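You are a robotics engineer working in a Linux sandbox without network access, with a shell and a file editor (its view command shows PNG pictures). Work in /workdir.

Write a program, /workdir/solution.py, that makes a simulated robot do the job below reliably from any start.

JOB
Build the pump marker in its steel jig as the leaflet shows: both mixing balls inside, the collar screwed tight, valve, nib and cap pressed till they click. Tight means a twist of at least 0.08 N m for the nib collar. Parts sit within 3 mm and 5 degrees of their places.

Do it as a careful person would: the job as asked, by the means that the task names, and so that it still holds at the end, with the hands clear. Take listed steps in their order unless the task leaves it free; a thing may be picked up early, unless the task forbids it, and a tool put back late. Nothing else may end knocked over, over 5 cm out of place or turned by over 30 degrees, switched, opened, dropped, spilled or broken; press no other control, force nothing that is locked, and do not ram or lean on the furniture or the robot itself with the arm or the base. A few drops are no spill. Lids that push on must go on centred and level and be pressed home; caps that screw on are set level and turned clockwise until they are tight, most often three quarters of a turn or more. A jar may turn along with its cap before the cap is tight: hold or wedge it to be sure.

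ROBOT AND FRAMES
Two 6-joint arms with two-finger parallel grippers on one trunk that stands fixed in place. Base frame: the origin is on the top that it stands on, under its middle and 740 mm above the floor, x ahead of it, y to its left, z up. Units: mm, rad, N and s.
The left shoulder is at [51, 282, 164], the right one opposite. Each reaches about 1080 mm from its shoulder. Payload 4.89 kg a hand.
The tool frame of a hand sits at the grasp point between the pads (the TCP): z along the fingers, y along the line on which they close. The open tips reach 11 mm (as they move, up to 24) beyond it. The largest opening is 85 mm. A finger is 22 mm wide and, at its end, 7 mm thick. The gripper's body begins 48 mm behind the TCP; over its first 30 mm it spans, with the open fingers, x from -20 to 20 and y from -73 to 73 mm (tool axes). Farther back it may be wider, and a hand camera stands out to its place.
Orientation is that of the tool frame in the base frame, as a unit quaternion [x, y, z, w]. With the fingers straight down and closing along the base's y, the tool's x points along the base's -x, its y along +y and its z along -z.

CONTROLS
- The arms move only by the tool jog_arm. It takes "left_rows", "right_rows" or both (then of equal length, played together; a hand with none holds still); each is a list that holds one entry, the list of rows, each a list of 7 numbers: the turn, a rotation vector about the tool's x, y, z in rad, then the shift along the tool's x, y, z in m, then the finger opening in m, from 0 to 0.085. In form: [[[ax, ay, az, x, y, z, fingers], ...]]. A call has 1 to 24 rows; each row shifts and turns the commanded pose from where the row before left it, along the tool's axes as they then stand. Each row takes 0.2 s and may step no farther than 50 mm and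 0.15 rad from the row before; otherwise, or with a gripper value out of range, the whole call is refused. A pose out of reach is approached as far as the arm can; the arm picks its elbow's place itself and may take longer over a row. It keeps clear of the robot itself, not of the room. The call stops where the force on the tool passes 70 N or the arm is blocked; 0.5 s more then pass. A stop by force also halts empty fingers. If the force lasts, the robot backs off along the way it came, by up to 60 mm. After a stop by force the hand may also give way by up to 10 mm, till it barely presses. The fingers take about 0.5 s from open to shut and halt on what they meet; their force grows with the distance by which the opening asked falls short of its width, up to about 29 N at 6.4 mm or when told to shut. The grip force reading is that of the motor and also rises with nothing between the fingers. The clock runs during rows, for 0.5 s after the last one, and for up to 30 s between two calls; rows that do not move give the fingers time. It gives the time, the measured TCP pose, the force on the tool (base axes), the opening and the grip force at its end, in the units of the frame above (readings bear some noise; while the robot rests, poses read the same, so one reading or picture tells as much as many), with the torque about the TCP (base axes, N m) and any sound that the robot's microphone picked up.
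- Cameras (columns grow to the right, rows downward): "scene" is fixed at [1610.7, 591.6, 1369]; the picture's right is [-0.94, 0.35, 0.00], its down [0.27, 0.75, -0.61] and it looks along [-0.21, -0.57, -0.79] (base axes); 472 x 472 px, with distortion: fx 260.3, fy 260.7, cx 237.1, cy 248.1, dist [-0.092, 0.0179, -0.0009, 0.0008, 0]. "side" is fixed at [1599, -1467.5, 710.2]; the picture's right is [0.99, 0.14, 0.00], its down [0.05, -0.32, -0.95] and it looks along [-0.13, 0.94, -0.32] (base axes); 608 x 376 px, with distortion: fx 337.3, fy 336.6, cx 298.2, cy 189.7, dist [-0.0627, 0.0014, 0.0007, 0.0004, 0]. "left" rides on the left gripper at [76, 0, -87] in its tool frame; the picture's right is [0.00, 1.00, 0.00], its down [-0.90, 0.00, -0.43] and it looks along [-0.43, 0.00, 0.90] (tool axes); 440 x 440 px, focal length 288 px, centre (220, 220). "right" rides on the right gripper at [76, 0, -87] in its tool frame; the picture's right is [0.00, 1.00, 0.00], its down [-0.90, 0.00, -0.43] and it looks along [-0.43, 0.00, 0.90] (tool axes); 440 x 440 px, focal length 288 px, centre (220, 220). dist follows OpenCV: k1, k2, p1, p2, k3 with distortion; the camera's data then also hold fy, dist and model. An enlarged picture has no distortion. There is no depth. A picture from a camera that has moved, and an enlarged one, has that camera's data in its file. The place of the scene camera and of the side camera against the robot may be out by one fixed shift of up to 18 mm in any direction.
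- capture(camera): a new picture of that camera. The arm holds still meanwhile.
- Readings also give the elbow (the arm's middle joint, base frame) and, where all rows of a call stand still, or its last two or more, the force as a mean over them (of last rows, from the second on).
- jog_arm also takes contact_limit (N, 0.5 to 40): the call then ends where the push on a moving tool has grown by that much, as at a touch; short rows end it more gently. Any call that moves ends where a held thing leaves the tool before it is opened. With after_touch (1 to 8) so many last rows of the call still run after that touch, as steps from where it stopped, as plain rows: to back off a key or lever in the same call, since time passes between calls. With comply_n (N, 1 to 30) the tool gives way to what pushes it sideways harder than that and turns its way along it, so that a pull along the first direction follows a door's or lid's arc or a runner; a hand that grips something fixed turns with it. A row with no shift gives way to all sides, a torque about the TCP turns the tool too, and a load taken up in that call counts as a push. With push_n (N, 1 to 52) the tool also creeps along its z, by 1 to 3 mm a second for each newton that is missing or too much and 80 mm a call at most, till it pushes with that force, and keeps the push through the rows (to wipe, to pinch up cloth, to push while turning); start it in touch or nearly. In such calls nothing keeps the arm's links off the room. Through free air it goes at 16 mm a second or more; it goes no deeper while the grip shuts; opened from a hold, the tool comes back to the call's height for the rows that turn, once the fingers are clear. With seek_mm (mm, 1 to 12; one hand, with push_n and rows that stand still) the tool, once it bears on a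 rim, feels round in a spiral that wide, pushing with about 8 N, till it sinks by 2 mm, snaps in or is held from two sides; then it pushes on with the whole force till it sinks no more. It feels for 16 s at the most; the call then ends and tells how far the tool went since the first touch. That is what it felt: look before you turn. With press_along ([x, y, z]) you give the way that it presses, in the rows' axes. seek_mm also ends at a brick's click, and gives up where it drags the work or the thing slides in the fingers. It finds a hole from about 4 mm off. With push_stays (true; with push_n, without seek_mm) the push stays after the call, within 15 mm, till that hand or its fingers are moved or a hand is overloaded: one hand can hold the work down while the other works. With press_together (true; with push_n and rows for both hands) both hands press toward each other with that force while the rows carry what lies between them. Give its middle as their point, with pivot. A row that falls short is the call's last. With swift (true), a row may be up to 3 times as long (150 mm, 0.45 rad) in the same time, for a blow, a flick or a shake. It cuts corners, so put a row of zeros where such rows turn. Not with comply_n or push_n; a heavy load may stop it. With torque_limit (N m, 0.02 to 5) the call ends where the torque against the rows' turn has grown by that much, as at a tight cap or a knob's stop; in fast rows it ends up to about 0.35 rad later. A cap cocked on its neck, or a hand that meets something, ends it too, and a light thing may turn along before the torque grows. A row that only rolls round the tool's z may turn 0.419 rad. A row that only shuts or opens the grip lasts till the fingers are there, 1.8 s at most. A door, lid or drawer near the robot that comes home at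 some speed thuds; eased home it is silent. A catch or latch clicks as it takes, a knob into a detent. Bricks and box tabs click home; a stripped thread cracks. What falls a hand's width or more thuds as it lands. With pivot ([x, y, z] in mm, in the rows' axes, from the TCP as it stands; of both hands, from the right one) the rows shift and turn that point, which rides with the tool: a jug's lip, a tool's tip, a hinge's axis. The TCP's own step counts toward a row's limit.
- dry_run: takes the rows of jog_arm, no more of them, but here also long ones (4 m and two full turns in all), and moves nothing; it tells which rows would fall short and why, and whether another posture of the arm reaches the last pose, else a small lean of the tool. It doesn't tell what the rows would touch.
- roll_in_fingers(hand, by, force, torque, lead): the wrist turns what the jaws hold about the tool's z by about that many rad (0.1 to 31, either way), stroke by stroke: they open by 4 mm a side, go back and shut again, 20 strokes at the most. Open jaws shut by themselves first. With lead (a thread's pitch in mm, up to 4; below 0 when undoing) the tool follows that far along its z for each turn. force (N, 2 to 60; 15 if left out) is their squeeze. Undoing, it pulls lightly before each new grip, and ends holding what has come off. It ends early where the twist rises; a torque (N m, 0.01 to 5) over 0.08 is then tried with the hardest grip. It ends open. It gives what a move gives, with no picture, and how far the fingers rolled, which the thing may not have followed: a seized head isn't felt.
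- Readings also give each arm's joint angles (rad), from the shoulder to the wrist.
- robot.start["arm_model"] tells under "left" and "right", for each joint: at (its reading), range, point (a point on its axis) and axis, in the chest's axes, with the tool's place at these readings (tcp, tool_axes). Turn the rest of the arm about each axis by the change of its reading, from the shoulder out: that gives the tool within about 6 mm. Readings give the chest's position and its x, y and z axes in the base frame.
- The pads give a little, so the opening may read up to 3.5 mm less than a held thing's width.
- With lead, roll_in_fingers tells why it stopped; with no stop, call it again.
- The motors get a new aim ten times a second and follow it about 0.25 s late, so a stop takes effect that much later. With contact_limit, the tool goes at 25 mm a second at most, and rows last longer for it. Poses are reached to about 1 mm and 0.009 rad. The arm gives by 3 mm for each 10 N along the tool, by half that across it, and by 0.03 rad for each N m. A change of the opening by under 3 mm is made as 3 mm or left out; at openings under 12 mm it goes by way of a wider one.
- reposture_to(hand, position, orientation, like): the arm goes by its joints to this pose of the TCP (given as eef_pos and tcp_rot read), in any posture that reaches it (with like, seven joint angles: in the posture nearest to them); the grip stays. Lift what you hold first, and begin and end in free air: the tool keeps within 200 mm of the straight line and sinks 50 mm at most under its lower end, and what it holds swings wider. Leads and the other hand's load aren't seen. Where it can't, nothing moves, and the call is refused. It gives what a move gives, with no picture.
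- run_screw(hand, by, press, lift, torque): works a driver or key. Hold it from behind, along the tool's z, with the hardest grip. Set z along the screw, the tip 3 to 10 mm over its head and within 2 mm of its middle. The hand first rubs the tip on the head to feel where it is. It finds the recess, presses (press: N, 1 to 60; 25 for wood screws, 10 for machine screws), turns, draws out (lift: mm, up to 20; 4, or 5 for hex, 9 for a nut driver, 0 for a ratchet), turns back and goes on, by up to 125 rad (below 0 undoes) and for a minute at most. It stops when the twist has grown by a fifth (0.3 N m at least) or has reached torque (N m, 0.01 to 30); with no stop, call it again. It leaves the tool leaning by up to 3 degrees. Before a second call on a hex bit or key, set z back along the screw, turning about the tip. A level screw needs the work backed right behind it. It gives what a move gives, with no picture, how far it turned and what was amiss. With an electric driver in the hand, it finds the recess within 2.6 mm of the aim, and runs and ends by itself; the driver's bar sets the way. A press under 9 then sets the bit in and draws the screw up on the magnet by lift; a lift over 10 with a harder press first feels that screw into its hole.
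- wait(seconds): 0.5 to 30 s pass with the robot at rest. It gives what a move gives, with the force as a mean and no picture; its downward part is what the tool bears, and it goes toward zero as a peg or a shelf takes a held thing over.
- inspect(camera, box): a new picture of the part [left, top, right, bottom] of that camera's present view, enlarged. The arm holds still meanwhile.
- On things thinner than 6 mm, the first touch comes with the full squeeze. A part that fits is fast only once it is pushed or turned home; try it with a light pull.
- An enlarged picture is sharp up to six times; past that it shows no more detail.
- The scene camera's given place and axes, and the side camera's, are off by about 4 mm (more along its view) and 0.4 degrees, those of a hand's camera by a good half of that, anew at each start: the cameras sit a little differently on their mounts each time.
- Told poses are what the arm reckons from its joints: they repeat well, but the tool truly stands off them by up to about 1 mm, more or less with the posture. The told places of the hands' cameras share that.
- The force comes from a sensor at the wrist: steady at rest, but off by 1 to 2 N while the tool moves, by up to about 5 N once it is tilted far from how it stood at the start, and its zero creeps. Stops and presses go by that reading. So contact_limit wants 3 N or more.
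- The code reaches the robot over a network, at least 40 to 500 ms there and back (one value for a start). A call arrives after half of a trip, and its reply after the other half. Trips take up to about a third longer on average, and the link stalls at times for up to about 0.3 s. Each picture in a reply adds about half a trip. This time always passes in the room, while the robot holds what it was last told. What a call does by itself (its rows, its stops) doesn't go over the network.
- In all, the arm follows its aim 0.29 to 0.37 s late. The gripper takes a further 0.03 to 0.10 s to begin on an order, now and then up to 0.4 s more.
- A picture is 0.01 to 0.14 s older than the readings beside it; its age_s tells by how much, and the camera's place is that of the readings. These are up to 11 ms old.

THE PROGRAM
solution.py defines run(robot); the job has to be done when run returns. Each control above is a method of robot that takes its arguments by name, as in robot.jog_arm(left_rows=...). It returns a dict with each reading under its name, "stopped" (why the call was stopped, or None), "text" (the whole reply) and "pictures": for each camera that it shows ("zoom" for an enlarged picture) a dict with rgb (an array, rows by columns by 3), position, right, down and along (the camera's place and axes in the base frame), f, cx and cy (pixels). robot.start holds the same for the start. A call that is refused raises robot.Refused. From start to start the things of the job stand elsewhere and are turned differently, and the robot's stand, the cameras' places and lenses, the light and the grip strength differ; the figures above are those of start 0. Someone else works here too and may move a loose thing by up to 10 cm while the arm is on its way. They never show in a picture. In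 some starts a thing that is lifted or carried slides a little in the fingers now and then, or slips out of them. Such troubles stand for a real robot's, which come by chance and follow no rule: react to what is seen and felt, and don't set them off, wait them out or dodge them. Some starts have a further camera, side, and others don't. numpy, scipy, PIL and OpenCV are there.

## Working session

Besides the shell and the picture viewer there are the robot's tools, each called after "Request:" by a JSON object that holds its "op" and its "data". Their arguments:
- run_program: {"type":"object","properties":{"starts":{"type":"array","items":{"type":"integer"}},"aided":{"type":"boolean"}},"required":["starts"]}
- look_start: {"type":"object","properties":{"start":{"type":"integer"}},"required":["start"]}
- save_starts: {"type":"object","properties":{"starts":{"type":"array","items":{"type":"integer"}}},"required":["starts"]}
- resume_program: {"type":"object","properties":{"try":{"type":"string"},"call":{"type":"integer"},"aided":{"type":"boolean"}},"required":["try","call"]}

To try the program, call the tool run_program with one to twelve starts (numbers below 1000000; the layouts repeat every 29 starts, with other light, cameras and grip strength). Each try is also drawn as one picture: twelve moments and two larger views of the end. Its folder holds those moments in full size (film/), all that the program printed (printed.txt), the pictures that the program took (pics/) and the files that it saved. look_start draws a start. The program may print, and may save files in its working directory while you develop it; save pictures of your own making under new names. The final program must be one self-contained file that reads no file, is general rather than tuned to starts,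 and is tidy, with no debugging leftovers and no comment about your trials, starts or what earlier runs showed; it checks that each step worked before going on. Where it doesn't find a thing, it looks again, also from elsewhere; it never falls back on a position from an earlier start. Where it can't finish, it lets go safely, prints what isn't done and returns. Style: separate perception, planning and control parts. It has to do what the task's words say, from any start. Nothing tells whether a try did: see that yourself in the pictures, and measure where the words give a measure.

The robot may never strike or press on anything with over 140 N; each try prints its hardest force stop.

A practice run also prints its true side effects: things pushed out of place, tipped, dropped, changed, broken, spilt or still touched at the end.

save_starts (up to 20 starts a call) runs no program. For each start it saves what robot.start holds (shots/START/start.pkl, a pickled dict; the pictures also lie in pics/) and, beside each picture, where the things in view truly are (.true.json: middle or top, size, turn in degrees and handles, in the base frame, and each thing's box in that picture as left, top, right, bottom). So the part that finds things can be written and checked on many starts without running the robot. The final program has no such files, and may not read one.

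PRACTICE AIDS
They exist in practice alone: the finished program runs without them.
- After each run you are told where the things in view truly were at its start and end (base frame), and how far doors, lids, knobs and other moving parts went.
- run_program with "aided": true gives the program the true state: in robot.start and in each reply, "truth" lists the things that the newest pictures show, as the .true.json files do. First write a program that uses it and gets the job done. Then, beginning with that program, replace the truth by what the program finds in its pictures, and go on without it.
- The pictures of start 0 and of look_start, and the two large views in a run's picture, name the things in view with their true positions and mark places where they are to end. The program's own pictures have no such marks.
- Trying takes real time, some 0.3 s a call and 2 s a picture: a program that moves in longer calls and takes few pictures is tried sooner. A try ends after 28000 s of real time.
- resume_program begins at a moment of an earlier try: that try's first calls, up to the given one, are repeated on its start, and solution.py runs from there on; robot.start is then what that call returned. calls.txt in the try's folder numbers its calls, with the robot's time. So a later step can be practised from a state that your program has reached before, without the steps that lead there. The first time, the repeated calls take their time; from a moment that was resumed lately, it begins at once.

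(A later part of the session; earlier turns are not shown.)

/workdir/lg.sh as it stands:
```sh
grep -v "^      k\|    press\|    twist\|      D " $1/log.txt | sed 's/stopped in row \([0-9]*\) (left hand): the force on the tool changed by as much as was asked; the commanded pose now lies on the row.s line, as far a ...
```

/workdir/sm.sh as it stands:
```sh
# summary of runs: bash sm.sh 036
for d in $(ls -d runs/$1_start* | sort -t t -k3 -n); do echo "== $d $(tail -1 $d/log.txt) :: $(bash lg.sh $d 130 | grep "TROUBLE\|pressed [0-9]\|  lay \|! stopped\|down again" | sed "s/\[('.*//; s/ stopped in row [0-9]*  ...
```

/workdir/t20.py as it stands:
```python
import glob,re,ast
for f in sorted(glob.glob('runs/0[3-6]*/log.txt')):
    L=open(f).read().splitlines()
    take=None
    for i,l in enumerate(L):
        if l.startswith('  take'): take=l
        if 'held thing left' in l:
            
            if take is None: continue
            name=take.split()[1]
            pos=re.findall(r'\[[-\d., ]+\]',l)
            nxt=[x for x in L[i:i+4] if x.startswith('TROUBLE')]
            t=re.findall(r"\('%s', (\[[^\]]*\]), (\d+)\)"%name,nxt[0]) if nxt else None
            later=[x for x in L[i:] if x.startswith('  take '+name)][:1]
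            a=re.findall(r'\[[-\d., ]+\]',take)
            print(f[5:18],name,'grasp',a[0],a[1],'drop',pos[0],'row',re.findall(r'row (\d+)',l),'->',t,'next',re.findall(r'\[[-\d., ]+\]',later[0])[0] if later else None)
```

Request:
{"op": "run_program", "data": {"starts": [160,150,174,175,176,177,178,179,180,181,182,183], "aided": true}}

```text
start 160: the program ran to its end; ended at 725 s after 322 calls; force stops 0; side effects: none; picture: runs/061_start160/film.png
truly, at the start (base frame, mm): steel marker jig middle [477.0, -107.0, 15.0], turned 65.0 degrees; marker barrel middle [481.0, 240.0, 58.0], turned -102.0 degrees; pump valve middle [544.0, 102.0, 11.0], turned -100.0 degrees; nib collar middle [398.0, 53.0, 23.0], turned -76.0 degrees; felt nib middle [477.0, 295.0, 8.0], turned 52.0 degrees; pump marker cap middle [468.0, 66.0, 23.0], turned 98.0 degrees; marker parts board middle [436.0, 147.0, 8.0], turned 100.0 degrees; pump marker leaflet middle [189.0, -85.0, 133.0], turned 93.0 degrees
truly, at the end (base frame, mm): steel marker jig middle [477.0, -107.0, 15.0], turned 65.0 degrees; marker barrel middle [477.0, -107.0, 56.0], turned -177.0 degrees; mixing ball middle [481.0, -110.0, 16.0], turned 22.0 degrees; pump valve middle [477.0, -107.0, 104.0], turned 113.0 degrees; nib collar middle [477.0, -107.0, 114.0], turned 3.0 degrees; felt nib middle [477.0, -107.0, 137.0], turned 47.0 degrees; pump marker cap middle [477.0, -107.0, 135.0], turned 140.0 degrees; pump marker leaflet middle [189.0, -85.0, 133.0], turned 93.0 degrees; marker parts board middle [436.0, 147.0, 8.0], turned 101.0 degrees
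The marker is built.

start 150: the program ran to its end; ended at 871 s after 443 calls; force stops 0; side effects: none; picture: runs/061_start150/film.png
truly, at the start (base frame, mm): steel marker jig middle [522.0, -71.0, 15.0], turned -168.0 degrees; marker barrel middle [395.0, -12.0, 14.0], turned 164.0 degrees; mixing ball middle [473.0, 167.0, 14.0], turned -17.0 degrees; mixing ball middle [527.0, 152.0, 14.0], turned 75.0 degrees; pump valve middle [403.0, 122.0, 11.0], turned -80.0 degrees; nib collar middle [547.0, 200.0, 23.0], turned -114.0 degrees; felt nib middle [412.0, 249.0, 8.0], turned -30.0 degrees; pump marker cap middle [461.0, 241.0, 22.0], turned 95.0 degrees; marker parts board middle [490.0, 135.0, 8.0], turned 90.0 degrees; pump marker leaflet middle [261.0, -40.0, 133.0], turned 89.0 degrees
truly, at the end (base frame, mm): steel marker jig middle [522.0, -71.0, 15.0], turned -169.0 degrees; marker barrel middle [522.0, -71.0, 56.0], turned -170.0 degrees; pump valve middle [522.0, -71.0, 104.0], turned -166.0 degrees; nib collar middle [522.0, -71.0, 114.0], turned 135.0 degrees; pump marker cap middle [522.0, -71.0, 135.0], turned 67.0 degrees; pump marker leaflet middle [261.0, -40.0, 133.0], turned 89.0 degrees; marker parts board middle [490.0, 135.0, 8.0], turned 90.0 degrees
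The marker is built.

start 174: the program ran to its end; ended at 718 s after 312 calls; force stops 0; side effects: none; picture: runs/061_start174/film.png
truly, at the start (base frame, mm): steel marker jig middle [483.0, -121.0, 15.0], turned -45.0 degrees; marker barrel middle [493.0, 222.0, 58.0], turned 8.0 degrees; mixing ball middle [407.0, 201.0, 14.0], turned -125.0 degrees; mixing ball middle [487.0, 60.0, 14.0], turned -26.0 degrees; pump valve middle [465.0, 108.0, 19.0], turned 4.0 degrees; nib collar middle [388.0, 111.0, 23.0], turned -36.0 degrees; felt nib middle [513.0, 145.0, 16.0], turned 20.0 degrees; pump marker cap middle [400.0, 14.0, 16.0], turned -35.0 degrees; marker parts board middle [456.0, 140.0, 8.0], turned 89.0 degrees; pump marker leaflet middle [200.0, -62.0, 133.0], turned 97.0 degrees
truly, at the end (base frame, mm): steel marker jig middle [483.0, -121.0, 15.0], turned -45.0 degrees; marker barrel middle [483.0, -121.0, 56.0], turned -46.0 degrees; mixing ball middle [488.0, -122.0, 16.0], turned 128.0 degrees; mixing ball middle [478.0, -120.0, 22.0], turned 44.0 degrees; pump valve middle [483.0, -121.0, 104.0], turned -103.0 degrees; nib collar middle [483.0, -121.0, 114.0], turned 99.0 degrees; felt nib middle [483.0, -121.0, 137.0], turned 42.0 degrees; pump marker cap middle [483.0, -121.0, 135.0], turned 178.0 degrees; pump marker leaflet middle [200.0, -62.0, 133.0], turned 97.0 degrees; marker parts board middle [456.0, 140.0, 8.0], turned 89.0 degrees
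The marker is built.

start 175: the program ran to its end; ended at 786 s after 387 calls; force stops 0; side effects: none; picture: runs/061_start175/film.png
truly, at the start (base frame, mm): steel marker jig middle [446.0, 65.0, 15.0], turned 8.0 degrees; marker barrel middle [442.0, 331.0, 58.0], turned 141.0 degrees; mixing ball middle [522.0, 192.0, 6.0], turned 72.0 degrees; mixing ball middle [528.0, 161.0, 6.0], turned -1.0 degrees; pump valve middle [472.0, 156.0, 19.0], turned 15.0 degrees; nib collar middle [389.0, 220.0, 23.0], turned -54.0 degrees; felt nib middle [543.0, 332.0, 8.0], turned 14.0 degrees; pump marker cap middle [378.0, 306.0, 24.0], turned -71.0 degrees; pump marker leaflet middle [220.0, 86.0, 133.0], turned 86.0 degrees; marker parts board middle [440.0, 235.0, 8.0], turned 90.0 degrees
truly, at the end (base frame, mm): steel marker jig middle [446.0, 65.0, 15.0], turned 8.0 degrees; marker barrel middle [446.0, 65.0, 56.0], turned 127.0 degrees; pump valve middle [446.0, 65.0, 104.0], turned -37.0 degrees; nib collar middle [446.0, 65.0, 114.0], turned 62.0 degrees; felt nib middle [446.0, 65.0, 137.0], turned -54.0 degrees; pump marker cap middle [446.0, 65.0, 135.0], turned 127.0 degrees; pump marker leaflet middle [220.0, 86.0, 133.0], turned 86.0 degrees; marker parts board middle [440.0, 235.0, 8.0], turned 90.0 degrees
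The marker is built.

start 176: the program ran to its end; ended at 893 s after 362 calls; force stops 0; side effects: none; picture: runs/061_start176/film.png
truly, at the start (base frame, mm): steel marker jig middle [397.0, -116.0, 15.0], turned -52.0 degrees; marker barrel middle [337.0, 64.0, 31.0], turned 85.0 degrees; pump valve middle [337.0, 215.0, 12.0], turned 116.0 degrees; nib collar middle [490.0, 155.0, 23.0], turned 167.0 degrees; felt nib middle [506.0, 61.0, 16.0], turned 142.0 degrees; pump marker cap middle [439.0, 223.0, 23.0], turned -164.0 degrees; marker parts board middle [448.0, 141.0, 8.0], turned 97.0 degrees; pump marker leaflet middle [203.0, -80.0, 133.0], turned 88.0 degrees
truly, at the end (base frame, mm): steel marker jig middle [397.0, -116.0, 15.0], turned -52.0 degrees; marker barrel middle [397.0, -116.0, 56.0], turned 68.0 degrees; mixing ball middle [402.0, -118.0, 22.0], turned -102.0 degrees; mixing ball middle [392.0, -114.0, 16.0], turned 65.0 degrees; pump valve middle [397.0, -116.0, 104.0], turned 169.0 degrees; nib collar middle [397.0, -116.0, 114.0], turned 17.0 degrees; felt nib middle [397.0, -116.0, 137.0], turned 33.0 degrees; pump marker cap middle [397.0, -116.0, 135.0], turned 83.0 degrees; pump marker leaflet middle [203.0, -80.0, 133.0], turned 88.0 degrees; marker parts board middle [448.0, 141.0, 8.0], turned 97.0 degrees
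The marker is built.

start 177: the program ran to its end; ended at 803 s after 320 calls; force stops 0; side effects: none; picture: runs/061_start177/film.png
truly, at the start (base frame, mm): steel marker jig middle [477.0, 4.0, 15.0], turned 100.0 degrees; marker barrel middle [441.0, 274.0, 58.0], turned -100.0 degrees; mixing ball middle [515.0, 323.0, 14.0], turned -99.0 degrees; pump valve middle [370.0, 150.0, 19.0], turned 176.0 degrees; nib collar middle [455.0, 159.0, 23.0], turned -83.0 degrees; felt nib middle [394.0, 349.0, 11.0], turned 105.0 degrees; pump marker cap middle [511.0, 402.0, 16.0], turned -146.0 degrees; marker parts board middle [440.0, 235.0, 8.0], turned 90.0 degrees; pump marker leaflet middle [209.0, -56.0, 133.0], turned 99.0 degrees
truly, at the end (base frame, mm): steel marker jig middle [477.0, 4.0, 15.0], turned 100.0 degrees; marker barrel middle [477.0, 4.0, 56.0], turned -140.0 degrees; mixing ball middle [476.0, 8.0, 24.0], turned -19.0 degrees; pump valve middle [477.0, 4.0, 104.0], turned 81.0 degrees; nib collar middle [477.0, 4.0, 114.0], turned 57.0 degrees; felt nib middle [477.0, 4.0, 137.0], turned 47.0 degrees; pump marker cap middle [477.0, 4.0, 135.0], turned 91.0 degrees; pump marker leaflet middle [209.0, -56.0, 133.0], turned 99.0 degrees; marker parts board middle [440.0, 235.0, 8.0], turned 90.0 degrees
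The marker is built.

start 178: the program ran to its end; ended at 832 s after 360 calls; force stops 0; side effects: none; picture: runs/061_start178/film.png
truly, at the start (base frame, mm): steel marker jig middle [423.0, -56.0, 15.0], turned 91.0 degrees; marker barrel middle [358.0, 10.0, 14.0], turned -103.0 degrees; mixing ball middle [565.0, 86.0, 14.0], turned 130.0 degrees; pump valve middle [598.0, 141.0, 12.0], turned -27.0 degrees; nib collar middle [354.0, 109.0, 15.0], turned -16.0 degrees; felt nib middle [487.0, 102.0, 16.0], turned -71.0 degrees; pump marker cap middle [475.0, 222.0, 23.0], turned -26.0 degrees; marker parts board middle [490.0, 135.0, 8.0], turned 90.0 degrees; pump marker leaflet middle [241.0, -26.0, 133.0], turned 91.0 degrees
truly, at the end (base frame, mm): steel marker jig middle [423.0, -56.0, 15.0], turned 90.0 degrees; marker barrel middle [423.0, -56.0, 56.0], turned 29.0 degrees; mixing ball middle [426.0, -52.0, 22.0], turned -100.0 degrees; mixing ball middle [420.0, -61.0, 16.0], turned 44.0 degrees; pump valve middle [423.0, -56.0, 104.0], turned 115.0 degrees; nib collar middle [423.0, -56.0, 114.0], turned 158.0 degrees; felt nib middle [423.0, -56.0, 137.0], turned 20.0 degrees; pump marker cap middle [423.0, -56.0, 135.0], turned 46.0 degrees; pump marker leaflet middle [241.0, -26.0, 133.0], turned 91.0 degrees; marker parts board middle [490.0, 135.0, 8.0], turned 90.0 degrees
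The marker is built.

start 179: the program ran to its end; ended at 836 s after 351 calls; force stops 0; side effects: none; picture: runs/061_start179/film.png
truly, at the start (base frame, mm): steel marker jig middle [522.0, -71.0, 15.0], turned -168.0 degrees; marker barrel middle [395.0, -12.0, 14.0], turned 164.0 degrees; mixing ball middle [473.0, 167.0, 14.0], turned -17.0 degrees; mixing ball middle [527.0, 152.0, 14.0], turned 75.0 degrees; pump valve middle [403.0, 122.0, 11.0], turned -80.0 degrees; nib collar middle [547.0, 200.0, 23.0], turned -114.0 degrees; felt nib middle [412.0, 249.0, 8.0], turned -30.0 degrees; pump marker cap middle [461.0, 241.0, 22.0], turned 95.0 degrees; marker parts board middle [490.0, 135.0, 8.0], turned 90.0 degrees; pump marker leaflet middle [261.0, -40.0, 133.0], turned 89.0 degrees
truly, at the end (base frame, mm): steel marker jig middle [522.0, -71.0, 15.0], turned -169.0 degrees; marker barrel middle [522.0, -71.0, 56.0], turned -170.0 degrees; mixing ball middle [523.0, -76.0, 22.0], turned -131.0 degrees; mixing ball middle [521.0, -66.0, 16.0], turned 8.0 degrees; pump valve middle [522.0, -71.0, 104.0], turned -160.0 degrees; nib collar middle [522.0, -71.0, 114.0], turned 14.0 degrees; felt nib middle [522.0, -71.0, 137.0], turned 61.0 degrees; pump marker cap middle [522.0, -71.0, 135.0], turned 65.0 degrees; pump marker leaflet middle [261.0, -40.0, 133.0], turned 89.0 degrees; marker parts board middle [490.0, 135.0, 8.0], turned 90.0 degrees
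The marker is built.

start 180: the program ran to its end; ended at 719 s after 314 calls; force stops 0; side effects: none; picture: runs/061_start180/film.png
truly, at the start (base frame, mm): steel marker jig middle [535.0, -46.0, 15.0], turned -95.0 degrees; marker barrel middle [487.0, 64.0, 58.0], turned -82.0 degrees; mixing ball middle [481.0, 235.0, 14.0], turned -139.0 degrees; mixing ball middle [526.0, 244.0, 14.0], turned 31.0 degrees; pump valve middle [513.0, 163.0, 19.0], turned -171.0 degrees; nib collar middle [461.0, 129.0, 23.0], turned 3.0 degrees; felt nib middle [436.0, 273.0, 8.0], turned -94.0 degrees; pump marker cap middle [315.0, 240.0, 16.0], turned 155.0 degrees; marker parts board middle [525.0, 150.0, 8.0], turned 107.0 degrees; pump marker leaflet middle [253.0, -122.0, 133.0], turned 85.0 degrees
truly, at the end (base frame, mm): steel marker jig middle [535.0, -46.0, 15.0], turned -95.0 degrees; marker barrel middle [535.0, -46.0, 56.0], turned -155.0 degrees; mixing ball middle [533.0, -41.0, 16.0], turned 95.0 degrees; mixing ball middle [537.0, -51.0, 22.0], turned -78.0 degrees; pump valve middle [535.0, -46.0, 104.0], turned 94.0 degrees; nib collar middle [535.0, -46.0, 114.0], turned 10.0 degrees; felt nib middle [535.0, -46.0, 137.0], turned -148.0 degrees; pump marker cap middle [535.0, -46.0, 135.0], turned 161.0 degrees; marker parts board middle [525.0, 150.0, 8.0], turned 107.0 degrees; pump marker leaflet middle [253.0, -122.0, 133.0], turned 85.0 degrees
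The marker is built.

start 181: the program ran to its end; ended at 691 s after 321 calls; force stops 0; side effects: none; picture: runs/061_start181/film.png
truly, at the start (base frame, mm): steel marker jig middle [547.0, -68.0, 15.0], turned 104.0 degrees; marker barrel middle [488.0, 129.0, 58.0], turned -166.0 degrees; mixing ball middle [403.0, 151.0, 6.0], turned 2.0 degrees; mixing ball middle [550.0, 206.0, 14.0], turned -54.0 degrees; pump valve middle [509.0, 197.0, 19.0], turned -36.0 degrees; nib collar middle [395.0, 246.0, 18.0], turned 143.0 degrees; felt nib middle [577.0, 279.0, 12.0], turned -18.0 degrees; pump marker cap middle [510.0, 258.0, 24.0], turned -171.0 degrees; marker parts board middle [490.0, 185.0, 8.0], turned 90.0 degrees; pump marker leaflet middle [248.0, -108.0, 133.0], turned 77.0 degrees
truly, at the end (base frame, mm): steel marker jig middle [547.0, -68.0, 15.0], turned 104.0 degrees; marker barrel middle [547.0, -68.0, 56.0], turned 103.0 degrees; mixing ball middle [542.0, -69.0, 16.0], turned -96.0 degrees; mixing ball middle [552.0, -67.0, 22.0], turned -165.0 degrees; pump valve middle [547.0, -68.0, 104.0], turned -128.0 degrees; nib collar middle [547.0, -68.0, 114.0], turned 45.0 degrees; felt nib middle [547.0, -68.0, 137.0], turned 3.0 degrees; pump marker cap middle [547.0, -68.0, 135.0], turned 34.0 degrees; pump marker leaflet middle [248.0, -108.0, 133.0], turned 77.0 degrees; marker parts board middle [490.0, 185.0, 8.0], turned 90.0 degrees
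The marker is built.

start 182: the program ran to its end; ended at 837 s after 399 calls; force stops 0; side effects: none; picture: runs/061_start182/film.png
truly, at the start (base frame, mm): steel marker jig middle [489.0, -88.0, 15.0], turned 68.0 degrees; marker barrel middle [332.0, 323.0, 14.0], turned 7.0 degrees; mixing ball middle [461.0, 103.0, 14.0], turned -107.0 degrees; mixing ball middle [437.0, 185.0, 14.0], turned 64.0 degrees; pump valve middle [533.0, 393.0, 11.0], turned -36.0 degrees; nib collar middle [392.0, 50.0, 23.0], turned 28.0 degrees; felt nib middle [352.0, 176.0, 11.0], turned 163.0 degrees; pump marker cap middle [410.0, 115.0, 24.0], turned 127.0 degrees; marker parts board middle [440.0, 135.0, 8.0], turned 90.0 degrees; pump marker leaflet middle [206.0, -43.0, 133.0], turned 86.0 degrees
truly, at the end (base frame, mm): steel marker jig middle [489.0, -88.0, 15.0], turned 68.0 degrees; marker barrel middle [489.0, -88.0, 56.0], turned -113.0 degrees; pump valve middle [489.0, -88.0, 104.0], turned -42.0 degrees; nib collar middle [489.0, -88.0, 114.0], turned 42.0 degrees; felt nib middle [489.0, -88.0, 137.0], turned -153.0 degrees; pump marker cap middle [489.0, -88.0, 135.0], turned 35.0 degrees; pump marker leaflet middle [206.0, -43.0, 133.0], turned 86.0 degrees; marker parts board middle [440.0, 135.0, 8.0], turned 90.0 degrees
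The marker is built.

start 183: the program ran to its end; ended at 813 s after 399 calls; force stops 0; side effects: none; picture: runs/061_start183/film.png
truly, at the start (base frame, mm): steel marker jig middle [423.0, -92.0, 15.0], turned -100.0 degrees; marker barrel middle [517.0, 168.0, 58.0], turned -77.0 degrees; mixing ball middle [522.0, 98.0, 14.0], turned -45.0 degrees; pump valve middle [604.0, 209.0, 11.0], turned 93.0 degrees; nib collar middle [574.0, 67.0, 19.0], turned -23.0 degrees; felt nib middle [504.0, 221.0, 16.0], turned -112.0 degrees; pump marker cap middle [332.0, 253.0, 16.0], turned -11.0 degrees; marker parts board middle [491.0, 137.0, 8.0], turned 91.0 degrees; pump marker leaflet middle [239.0, -102.0, 133.0], turned 88.0 degrees
truly, at the end (base frame, mm): steel marker jig middle [423.0, -92.0, 15.0], turned -100.0 degrees; marker barrel middle [423.0, -92.0, 56.0], turned -102.0 degrees; pump valve middle [423.0, -92.0, 104.0], turned 29.0 degrees; nib collar middle [423.0, -92.0, 114.0], turned 107.0 degrees; felt nib middle [423.0, -92.0, 137.0], turned 68.0 degrees; pump marker cap middle [423.0, -92.0, 135.0], turned -2.0 degrees; pump marker leaflet middle [239.0, -102.0, 133.0], turned 88.0 degrees; marker parts board middle [491.0, 137.0, 8.0], turned 91.0 degrees
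The marker is built.
```

```bash
cd /workdir && cp -r src bak/src_061; bash sm.sh 061 200; python3 t20.py | grep ^061
```

```text
== runs/061_start150 END 871.0 1288 :: P92.95 snap 16.5|    ! the held thing left the tool|TROUBLE the collar slipped out of the fingers |lay|P120.47 snap 19.4|P110.15 snap 21.0|
== runs/061_start160 END 724.8 1117 :: P93.1 snap 13.3|P120.13 snap 19.2|P109.8 snap 20.3|
== runs/061_start174 END 717.8 1129 :: P93.63 snap 11.7|P120.85 snap 18.4|P110.56 snap 19.9|
== runs/061_start175 END 785.9 1200 :: P92.8 snap 12.2|again 97.73|TROUBLE the nib is no longer where it was |lay|P120.18 snap 17.0|P109.87 snap 28.7|
== runs/061_start176 END 893.0 1335 :: lay|P93.04 snap 17.5|P120.53 snap 19.3|P110.26 snap 21.8|
== runs/061_start177 END 802.6 1192 :: P92.63 snap 17.6|P120.2 snap 18.3|again 111.77|P109.99 snap 19.7|
== runs/061_start178 END 831.6 1236 :: lay|lay|P92.41 snap 10.4|P119.9 snap 16.0|P109.8 snap 19.9|
== runs/061_start179 END 835.4 1166 :: P92.66 snap 13.9|lay|P120.24 snap 19.2|P109.74 snap 14.6|
== runs/061_start180 END 718.7 1097 :: P92.62 snap 17.3|P120.22 snap 19.4|P109.81 snap 25.9|
== runs/061_start181 END 691.2 1129 :: P93.84 snap 17.5|P121.39 snap 19.5|P110.55 snap 27.5|
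== runs/061_start182 END 837.2 1213 :: lay|P92.69 snap 15.2|lay|    ! the held thing left the tool|TROUBLE the nib slipped out of the fingers |P120.1 snap 18.9|P109.61 snap 21.3|
== runs/061_start183 END 812.5 1215 :: lay|P92.83 snap 19.3|TROUBLE the nib is no longer where it was |P120.18 snap 17.0|P109.69 snap 15.1|
061_start150/ collar grasp [549.51, 200.08, 38.56] [0.64, -0.06, -0.77] drop [551.0, 131.8, 211.21] row ['11'] -> [('[585.0, 140.0, 18.0]', '86')] next [590.0, 138.82, 32.45]
061_start182/ nib grasp [494.92, 301.27, 23.91] [-0.87, 0.0, -0.49] drop [504.71, 29.31, 63.43] row ['22'] -> [('[447.0, 64.0, 16.0]', '90')] next [435.56, 59.82, 34.96]
```

```bash
cd /workdir && cat src/10_shapes.py src/20_fit.py
```

```text
# ======================================================================================================
# Models of the things
# ======================================================================================================

class Lathe:
    """A round or six-sided solid about z. Its profile (r, z) runs outwards, up, and back inwards.

    Each point of the profile makes a rim, save the `plain` ones; `smooth` ones show only against the background.
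    """

    CELL = 0.1
    RIM = 3.0

    def __init__(self, profile, six_sided=False, plain=(), smooth=()):
        self.profile = np.array(profile, float)
        self.six_sided, self.smooth = six_sided, smooth
        self.rims = [point for i, point in enumerate(self.profile) if point[0] > 0 and i not in plain + smooth]
        self.low = self.profile[:, 1].min() - self.RIM
        size = (self.profile.max(axis=0) + self.RIM - [0, self.low]) / self.CELL
        solid = np.zeros((int(size[1]) + 1, int(size[0]) + 1), np.uint8)
        cv2.fillPoly(solid, [np.round((self.profile - [0, self.low]) / self.CELL).astype(np.int32)], 1)
        self.depth = (ndimage.distance_transform_edt(solid) * self.CELL).astype(np.float32)

    def radius_of(self, points):
        x, y = np.abs(points[..., 0]), np.abs(points[..., 1])
        return np.maximum(x, 0.5 * x + 0.8660254 * y) if self.six_sided else np.hypot(x, y)

    def contains(self, points):
        rows = np.clip((points[..., 2] - self.low) / self.CELL + 0.5, 0, self.depth.shape[0] - 1).astype(int)
        columns = np.minimum(self.radius_of(points) / self.CELL + 0.5, self.depth.shape[1] - 1).astype(int)
        return self.depth[rows, columns] > 2.5 * self.CELL

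    def corners(self, r, z, count=24):
        if self.six_sided:
            count, r = 6, r / 0.8660254
        angles = (np.arange(count) + 0.5) * 2 * math.pi / count
        return np.c_[r * np.cos(angles), r * np.sin(angles), np.full(count, z)]

    def ring(self, r, z, gap):
        """Points and tangents round the solid at one point of its profile."""
        if self.six_sided:
            ends = self.corners(r, z)
            return join(line_samples(a, b, gap) for a, b in zip(ends, np.roll(ends, -1, axis=0)))
        points = self.corners(r, z, max(8, int(2 * math.pi * r / gap)))
        return points, np.c_[-points[:, 1], points[:, 0], np.zeros(len(points))] / r

    def flanks(self, eye, gap):
        """Points and tangents of the other edges: a hexagon's corners, or where a round wall turns away."""
        lines = []
        for i in self.smooth:
            points, tangents = self.ring(*self.profile[i], gap)
            out, up = ((eye - points) * unit(points * [1, 1, 0])).sum(axis=1), eye[2] - points[:, 2]
            (r0, z0), (r1, z1) = np.diff(self.profile[i - 1:i + 2], axis=0)
            turning = (z0 * out - r0 * up) * (z1 * out - r1 * up) < 0
            lines.append((points[turning], tangents[turning]))
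        for (r0, z0), (r1, z1) in zip(self.profile[:-1], self.profile[1:]):
            if math.hypot(r1 - r0, z1 - z0) < 0.7 * gap or z0 == z1 or max(r0, r1) <= 0:
                continue
            if self.six_sided:
                lines += [line_samples(a, b, gap) for a, b in zip(self.corners(r0, z0), self.corners(r1, z1))]
            elif z1 > z0:
                cosine = (r0 + (r1 - r0) * (eye[2] - z0) / (z1 - z0)) / max(math.hypot(eye[0], eye[1]), 1e-6)
                for side in (-1, 1) if abs(cosine) < 1 else ():
                    out = heading(bearing(eye) + side * math.acos(cosine))
                    lines.append(line_samples(out * r0 + UP * z0, out * r1 + UP * z1, gap))
        return lines


def line_samples(a, b, gap):
    count = max(1, int(np.linalg.norm(b - a) / gap))
    return a + np.outer((np.arange(count) + 0.5) / count, b - a), np.tile(unit(b - a), (count, 1))


def join(pieces):
    return tuple(np.concatenate(column) for column in zip(*pieces))


class Shape:
    """A thing made of lathes. Its frame is at its middle, with z up as it sits in the finished marker.

    `bands` give its outside coarsely, from the foot upwards, as (from z, to z, radius, paint). `holds` are the
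    walls that the fingers may take, as (from z, to z, radius). `rests` are the tilts in degrees at which it can
    lie or stand by itself, `leans` those at which it may be propped against something.
    """

    def __init__(self, name, lathes, bands, holds=(), rests=(0,), leans=()):
        self.name, self.bands, self.holds = name, bands, holds
        self.rests, self.leans = list(np.radians(rests)), list(np.radians(leans))
        self.length = max(lathe.profile[:, 1].max() for lathe in lathes)
        self.radius = max(lathe.profile[:, 0].max() / (0.8660254 if lathe.six_sided else 1) for lathe in lathes)
        self.reach = math.hypot(self.length / 2, self.radius)
        self.lathes = lathes
        self.six_sided = any(lathe.six_sided for lathe in lathes)
        self.foot = UP * self.length / 2
        self.warp = np.eye(3)
        self._rims = {}
        steps = np.cumsum(np.minimum(0.4 * 1.15 ** np.arange(120), 2.0))
        self._steps = steps[steps < 2 * self.reach].astype(np.float32)
        self.band_corners = [(np.vstack([lathes[0 if i == 0 else -1].corners(radius, z, 16) for z in (low, high)])
                              - self.foot, paint) for i, (low, high, radius, paint) in enumerate(bands)]
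        self.coarse_skin = self.skin(6.0)[0]

    def squeezed(self, across, width):
        """The shape as the fingers hold it if it is soft: narrowed to this width along the direction `across`."""
        other = copy.copy(self)
        other.warp = np.eye(3) - (1 - width / (2 * self.radius)) * np.outer(across, across)
        return other

    def contains(self, points):
        return np.any([lathe.contains(points + self.foot) for lathe in self.lathes], axis=0)

    def distance(self, points):
        """Signed distance of points from the bands."""
        z = points[..., 2] + self.length / 2
        nearest = np.inf
        for i, (low, high, radius, _) in enumerate(self.bands):
            out = self.lathes[0 if i == 0 else -1].radius_of(points) - radius
            up = np.maximum(low - z, z - high)
            nearest = np.minimum(nearest, np.hypot(np.maximum(out, 0), np.maximum(up, 0))
                                 + np.minimum(np.maximum(out, up), 0))
        return nearest

    def skin(self, gap=4.0):
        """Points on the outside of the bands, with the index of each point's band."""
        return join((ring, np.full(len(ring), i))
                    for i, (low, high, radius, _) in enumerate(self.bands)
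                    for z in np.linspace(low, high, 2 + int((high - low) / gap))
                    for ring in [self.lathes[0 if i == 0 else -1].ring(radius, z, gap)[0] - self.foot])

    def hides(self, points, eye):
        """Which of the points the thing itself hides from the eye (both in the thing's frame)."""
        rays = points[:, None] + unit(eye - points)[:, None] * self._steps[None, :, None]
        return self.contains(rays).any(axis=1)

    def edges(self, eye, gap):
        """Points and tangents of the edges that the eye sees, about `gap` apart."""
        gap, eye = 1.25 ** round(math.log(gap, 1.25)), np.linalg.solve(self.warp, eye)
        if gap not in self._rims:
            self._rims[gap] = join(lathe.ring(r, z, gap) for lathe in self.lathes for r, z in lathe.rims)
        points, tangents = join([self._rims[gap]] + [line for lathe in self.lathes
                                                     for line in lathe.flanks(eye + self.foot, gap)])
        points = points - self.foot
        seen = ~self.hides(points, eye)
        return points[seen] @ self.warp, tangents[seen] @ self.warp


class Sphere(Shape):
    def __init__(self, name, radius):
        angles = np.linspace(0, math.pi, 25)
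        super().__init__(name, [Lathe(np.c_[radius * np.sin(angles), radius * (1 - np.cos(angles))])],
                         [(0, 2 * radius, radius, "steel")], holds=[(radius - 0.3, radius + 0.3, radius)])
        self.reach = radius
        self.band_corners = [(self.skin(3.0)[0], "steel")]

    def distance(self, points):
        return np.linalg.norm(points, axis=-1) - self.radius

    def skin(self, gap=4.0):
        points = unit(box_points([-self.radius] * 3, [self.radius] * 3, gap)) * self.radius
        return np.vstack([points, -UP * self.radius]), np.zeros(len(points) + 1, int)

    def edges(self, eye, gap):
        points, tangents = self.lathes[0].ring(self.radius, 0.0, gap)
        facing = aligning(UP, unit(eye))
        return points @ facing.T, tangents @ facing.T


class Outline:
    """A flat thing that is known by the border of one face."""

    def __init__(self, name, corners):
        self.name = name
        self.corners = np.array(corners, float)
        self.reach = float(np.linalg.norm(self.corners, axis=1).max())

    def edges(self, eye, gap):
        return join(line_samples(a, b, gap) for a, b in zip(self.corners, np.roll(self.corners, -1, axis=0)))


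JIG = Shape("jig", [Lathe([(0, 0), (45, 0), (45, 29), (44, 30), (16.85, 30), (14.85, 28), (14.85, 6), (0, 6)],
                          six_sided=True)], [(0, 30, 45, "steel")])
BARREL = Shape("barrel", [
    Lathe([(0, 0), (13.4, 0), (14.45, 1), (14.45, 25.6), (0, 25.6)], six_sided=True, plain=(1,)),
    Lathe([(0, 25), (14.15, 25), (14.15, 25.6), (14.15, 39.8), (14.15, 42), (14.15, 45.6), (14.15, 76.1), (14.15, 85),
           (12.2, 85), (12.2, 99), (10.1, 99), (9.4, 98), (9.4, 25.3), (0, 25.3)], plain=(1, 8, 11, 12))],
    [(0, 25.6, 14.45, "black"), (25.6, 39.8, 14.15, "white"), (39.8, 47, 14.15, "pink"), (47, 76.1, 14.15, "black"),
     (76.1, 85, 14.15, "white"), (85, 99, 12.5, "white")], holds=[(26.5, 85, 14.15)], rests=(0, 90), leans=(65,))
BALL = Sphere("ball", 6.0)
VALVE = Shape("valve", [Lathe([(0, 0), (7.9, 0), (9.05, 1.4), (9.05, 12.2), (12.1, 12.2), (12.1, 14.3), (7.45, 14.3),
                               (7.45, 22.4), (6.1, 22.4), (6.1, 16.5), (2, 16.5), (2, 21), (0, 21)], plain=(2, 9, 10))],
              [(0, 12.2, 9.05, "blue"), (12.2, 14.3, 12.1, "blue"), (14.3, 22.4, 7.45, "blue")],
              holds=[(1.4, 12.2, 9.05), (12.2, 14.3, 12.1), (14.3, 22.4, 7.45)], rests=(0, 74, 118, 180))
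COLLAR = Shape("collar", [Lathe([(13.7, 0), (15.5, 0), (15.85, 0.5), (15.85, 16.7), (15.85, 19.2), (11.35, 19.2),
                                 (11.35, 45), (9.2, 45), (8.3, 44), (8.3, 16.5), (13, 16.5), (13, 1), (13.7, 0)],
                                plain=(2, 8, 9, 10, 11, 12))],
               [(0, 19.2, 15.85, "black"), (19.2, 45, 11.35, "black")],
               holds=[(0.5, 19.2, 15.85), (19.2, 45, 11.35)], rests=(0, 100, 180))
NIB = Shape("nib", [Lathe([(0, 0), (7, 0), (8, 0.9), (8, 27.2), (7.3, 29.7), (5.3, 31.4), (2.4, 32), (0, 32)],
                          smooth=(3, 4, 5, 6))],
            [(0, 28, 8, "white"), (28, 32, 7.3, "white")], holds=[(1, 27, 8)], rests=(0, 90))
CAP = Shape("cap", [Lathe([(13, 0), (15.4, 0), (15.4, 47.2), (14.6, 48), (0, 48), (0, 46), (11.6, 46), (11.6, 1.4),
                           (13, 0)], plain=(6, 8))], [(0, 48, 15.4, "pink")], holds=[(0, 47, 15.4)], rests=(0, 90, 180))

BOARD_TOP = 8.0
BOARD = Outline("board", [(x, y, BOARD_TOP) for x, y in ((-75, -100), (75, -100), (75, 100), (-75, 100))])
RING = Shape("ring", [Lathe([(0, 0), (5, 0), (5, 7), (0, 7)])], [(0, 7, 5, "black")])
RING_PLACES = [(44.0, -65.0, BOARD_TOP + 3.5), (44.0, -22.5, BOARD_TOP + 3.5)]
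LEAFLET_LEAN = 0.5
LEAFLET_HEIGHT, LEAFLET_DEPTH = 265.0, 193.0
LEAFLET = Outline("leaflet", [(-z * math.tan(LEAFLET_LEAN), y, z) for y, z in
                              ((-210, 0), (210, 0), (210, LEAFLET_HEIGHT), (-210, LEAFLET_HEIGHT))])


# The hand, in the tool's frame.
CAMERA_MOUNT = frame(turn([0, -0.445, 0]) @ turn(UP * math.pi / 2), (75.7, 0.0, -87.0))
PAD_HALF_WIDTH, PAD_LENGTH = 11.0, 37.5


def tip_depth(opening):
    """How far the fingertips reach beyond the TCP."""
    return 24 - 57.15 + math.sqrt(57.15 ** 2 - (opening / 2 - 6.2) ** 2)


def finger_boxes(opening):
    tip, half = tip_depth(opening), opening / 2
    one = [((-PAD_HALF_WIDTH, half, tip - PAD_LENGTH), (PAD_HALF_WIDTH, half + 7, tip)),
           ((-7.5, half + 7, tip - PAD_LENGTH), (7.5, half + 14, tip - 7)),
           ((-15, half, tip - 50), (15, half + 21, tip - PAD_LENGTH)),
           ((-18, max(half - 8, min(half, 9)), -48), (18, min(half + 43, 75), tip - 45))]
    return one + [((low[0], -high[1], low[2]), (high[0], -low[1], high[2])) for low, high in one]


BODY_BOXES = [((-20, -73, -103), (20, 73, -48)), ((-38, -38, -160), (38, 38, -100)),
              ((-56, -22, -125), (-30, 22, -84)), ((60, -15, -120), (100, 15, -84)), ((37, -6, -130), (75, 6, -105))]
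WRIST_BOX = ((-55, -55, -300), (55, 55, -150))
OTHER_HAND = Outline("right hand", [(0, 0, -300), (100, 75, 0)])


@dataclass(eq=False)
class Thing:
    shape: object
    pose: np.ndarray
    score: float = 0.0

    @property
    def position(self):
        return self.pose[:3, 3]

    @property
    def axis(self):
        return self.pose[:3, 2]

    @property
    def foot(self):
        return carry(self.pose, -self.shape.foot)

    @property
    def top(self):
        return carry(self.pose, self.shape.foot)

    def distance(self, points):
        """Signed distance of points (base frame) from the thing."""
        local = carry(inverse(self.pose), points)
        if self.shape is BOARD:
            return box_distance(local, BOARD.corners[0] - 30 * UP, BOARD.corners[2])
        if self.shape is OTHER_HAND:
            return np.min([box_distance(local, *box) for box in finger_boxes(85) + BODY_BOXES + [WRIST_BOX]], axis=0)
        if self.shape is LEAFLET:
            face = local @ [math.cos(LEAFLET_LEAN), 0, math.sin(LEAFLET_LEAN)]
            back = (local + [LEAFLET_DEPTH, 0, 0]) @ [-0.985, 0, 0.175]
            tent = np.maximum.reduce([face, back, local[..., 2] - LEAFLET_HEIGHT])
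            walls = np.maximum(tent, np.minimum(-tent - 8, local[..., 2] - 2))
            return box_distance(np.stack([walls, local[..., 1]], axis=-1), (-np.inf, -211), (0, 211))
        return self.shape.distance(local)


# ======================================================================================================
# Perception
# ======================================================================================================

def hand_hides(pose, opening, eye, points):
    """Which of the points a hand hides from an eye. Its body is rounder than the boxes that hold it."""
    eye = carry(inverse(pose), eye)
    outwards = np.array([[-1.0], [1.0]])
    boxes = np.vstack([finger_boxes(opening) + 0.4 * outwards, np.array(BODY_BOXES + [WRIST_BOX]) - 3.0 * outwards])
    boxes = boxes[box_distance(eye, boxes[:, 0], boxes[:, 1]) > 11]
    rays = carry(inverse(pose), points) - eye + 1e-9
    hidden = np.zeros(len(points), bool)
    for low, high in boxes:
        first, second = (low - eye) / rays, (high - eye) / rays
        enter, leave = np.minimum(first, second).max(axis=1), np.maximum(first, second).min(axis=1)
        hidden |= (enter < leave) & (enter < 1) & (leave > 0)
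    return hidden


def limbs_hide(centres, radii, eye, points):
    """Which of the points an arm, given as balls, hides from an eye."""
    rays, offsets = unit(points - eye), centres - eye
    along = offsets @ rays.T
    beside = (offsets ** 2).sum(axis=1, keepdims=True) - along ** 2
    return ((beside < (radii[:, None] + 10) ** 2) & (along > 0) & (along < np.linalg.norm(points - eye, axis=1))).any(axis=0)


class View:
    """One picture with the pose of its camera (x right, y down, z along the view).

    `hands` are the pose and the opening of each hand that may be in the picture, `limbs` the other arm, if that may.
    """

    def __init__(self, picture, correction=np.eye(4), hands=(), limbs=None):
        self.hands, self.limbs = hands, limbs
        self.rgb = np.ascontiguousarray(picture["rgb"][..., :3])
        axes = np.column_stack([picture["right"], picture["down"], picture["along"]])
        self.told = frame(Rotation.from_matrix(axes).as_matrix(), picture["position"])
        self.pose = self.told @ correction
        self.f = float(picture["f"])
        self.centre = np.array([picture["cx"], picture["cy"]], float) - 0.5
        self.size = np.array(self.rgb.shape[1::-1])
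        self._tensors = {}

    @property
    def eye(self):
        return self.pose[:3, 3]

    def pixels(self, local):
        return self.centre + self.f * local[..., :2] / np.maximum(local[..., 2:], 1e-3)

    def project(self, points):
        return self.pixels(carry(inverse(self.pose), points))

    def inside(self, pixels, margin=0):
        return np.all((pixels >= margin) & (pixels <= self.size - 1 - margin), axis=-1)

    def shows(self, point):
        return bool(self.inside(self.project(point), 8) and not self.behind_hands(point[None])[0])

    def reduced(self, factor):
        """The same view with pixels about `factor` times as large."""
        small = copy.copy(self)
        small.size = np.round(self.size / factor).astype(int)
        small.rgb = cv2.resize(self.rgb.astype(np.float32), tuple(map(int, small.size)), interpolation=cv2.INTER_AREA)
        small.f = self.f * small.size[0] / self.size[0]
        small.centre = (self.centre + 0.5) * small.size / self.size - 0.5
        return small

    def on_level(self, pixels, z):
        """Where the rays of these pixels meet the level plane at height z."""
        pixels = np.asarray(pixels, float)
        rays = np.concatenate([(pixels - self.centre) / self.f, np.ones_like(pixels[..., :1])], axis=-1)
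        rays = rays @ self.pose[:3, :3].T
        return self.eye + rays * (z - self.eye[2]) / np.minimum(rays[..., 2:], -1e-3)

    def behind_hands(self, points):
        """Which points (base frame) a hand hides."""
        hidden = limbs_hide(*self.limbs, self.eye, points) if self.limbs else np.zeros(len(points), bool)
        for pose, opening in self.hands:
            hidden |= hand_hides(pose, opening, self.eye, points)
        return hidden

    def tensor(self, blur):
        """Colour gradient tensor (xx, xy, yy) per pixel, in units of the picture's own grain."""
        if blur not in self._tensors:
            smooth = cv2.GaussianBlur(np.log(self.rgb.astype(np.float32) + 25), (0, 0), blur)
            gx, gy = cv2.Sobel(smooth, cv2.CV_32F, 1, 0) / 8, cv2.Sobel(smooth, cv2.CV_32F, 0, 1) / 8
            tensor = np.dstack([(gx * gx).sum(axis=2), (gx * gy).sum(axis=2), (gy * gy).sum(axis=2)])
            grain = float(np.median(tensor[..., 0] + tensor[..., 2]))
            self._tensors[blur] = tensor / (6 * grain + (0.02 / blur) ** 2)
        return self._tensors[blur]

    def edges_across(self, pixels, normals, reach, blur):
        """Edges along each normal: their offsets in pixels and their strengths (0 to 1, 0 where there is none)."""
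        step = max(1.0, 0.8 * blur)
        offsets = np.arange(-math.ceil(reach / step) - 1, math.ceil(reach / step) + 2) * step
        grid = (pixels[:, None] + normals[:, None] * offsets[None, :, None]).astype(np.float32)
        tensor = cv2.remap(self.tensor(blur), grid[..., 0], grid[..., 1], cv2.INTER_LINEAR)
        nx, ny = normals[:, :1], normals[:, 1:]
        across = np.maximum(tensor[..., 0] * nx * nx + 2 * tensor[..., 1] * nx * ny + tensor[..., 2] * ny * ny, 0)
        along = np.maximum(tensor[..., 0] + tensor[..., 2] - across, 0)
        slope = np.sqrt(across)
        before, here, after = slope[:, :-2], slope[:, 1:-1], slope[:, 2:]
        peak = (here > before) & (here >= after)
        fraction = np.where(peak, 0.5 * (after - before) / np.maximum(2 * here - before - after, 1e-9), 0)
        square = across[:, 1:-1]
        return offsets[1:-1] + fraction * step, peak * square / (square + 1 + 8 * along[:, 1:-1])


@dataclass
class Sight:
    """A shape as one view shows it, behind the hands and the other things that may cover it."""
    view: View
    shape: Shape
    others: tuple = ()
    seen: float = 0.0       # the length of the edges that were in sight when last asked

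    STEPS = np.cumsum(np.minimum(0.8 * 1.15 ** np.arange(45), 4.0))

    def hidden(self, points):
        """Which points (base frame) the camera can't see."""
        covered = self.view.behind_hands(points)
        rays = unit(self.view.eye - points)
        for thing in self.others:
            offsets = thing.position - points
            near = np.linalg.norm(np.cross(offsets, rays), axis=1) < thing.shape.reach
            if near.any():
                marched = points[near, None] + rays[near, None] * self.STEPS[:, None]
                covered[near] |= thing.distance(marched).min(axis=1) < -0.3
        return covered

    def outline(self, local_pose, gap):
        """The shape's edge points in sight, with their pixels and normals in the picture."""
        eye = inverse(local_pose)[:3, 3]
        points, tangents = self.shape.edges(eye, gap)
        local = carry(local_pose, points)
        pixels = self.view.pixels(local)
        run = self.view.pixels(carry(local_pose, points + 0.01 * tangents)) - pixels
        keep = self.view.inside(pixels, 3) & (np.linalg.norm(run, axis=1) > 0.003 * self.view.f / local[:, 2])
        keep &= ~self.hidden(carry(self.view.pose, local))
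        self.seen = gap * keep.sum()
        return points[keep], pixels[keep], unit(run[keep][:, ::-1] * [1, -1])


def fit_edges(sights, place, spread, widths, start=None, samples=60, worth=math.inf):
    """Fits numbers x so that the shapes' edges lie on the pictures' edges.

    place(x) gives each sight's shape in its camera's frame, `spread` is how far each number is expected to
    lie from zero, and `widths` are the search widths in mm, coarse to fine. The points of one sight err together,
    so they count as `worth` points at most. Returns x and, for each sight, the share of its edge points that
    found an edge.
    """
    spread = np.asarray(spread, float)
    x = np.zeros(len(spread)) if start is None else np.array(start, float)
    deltas = np.diag(np.minimum(spread, 1.0) * 1e-3)
    shares = [0.0] * len(sights)
    for width in widths:
        poses, moved = place(x), [place(x + delta) for delta in deltas]
        blocks = []
        for i, sight in enumerate(sights):
            scale = sight.view.f / max(poses[i][2, 3], 30.0)
            points, pixels, normals = sight.outline(poses[i], 2 * math.pi * sight.shape.reach / samples)
            if len(points) < 4:
                shares[i] = 0.0
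                continue
            sigma = max(width * scale, 0.8)
            blur = 1.0 if sigma < 6 else 2.0
            offsets, strengths = sight.view.edges_across(pixels, normals, 3 * sigma, blur)
            slopes = np.column_stack([((sight.view.pixels(carry(other[i], points)) - pixels) * normals).sum(axis=1)
                                      for other in moved]) / np.diag(deltas)
            blocks.append((i, offsets / sigma, strengths, slopes / sigma))
        step = np.zeros(len(x))
        for _ in range(5):
            matrix, pull = np.diag(1 / spread ** 2), -(x + step) / spread ** 2
            for i, offsets, strengths, slopes in blocks:
                misses = offsets - (slopes @ step)[:, None]
                votes = strengths * np.exp(-0.5 * misses ** 2)
                total = votes.sum(axis=1)
                weight = min(1.0, worth / len(total)) / (total + 0.15)
                matrix = matrix + slopes.T @ (slopes * (total * weight)[:, None])
                pull = pull + slopes.T @ ((votes * misses).sum(axis=1) * weight)
                shares[i] = float(votes.max(axis=1).mean())
            step += np.linalg.solve(matrix, pull)
        x = x + step
    return x, shares
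```

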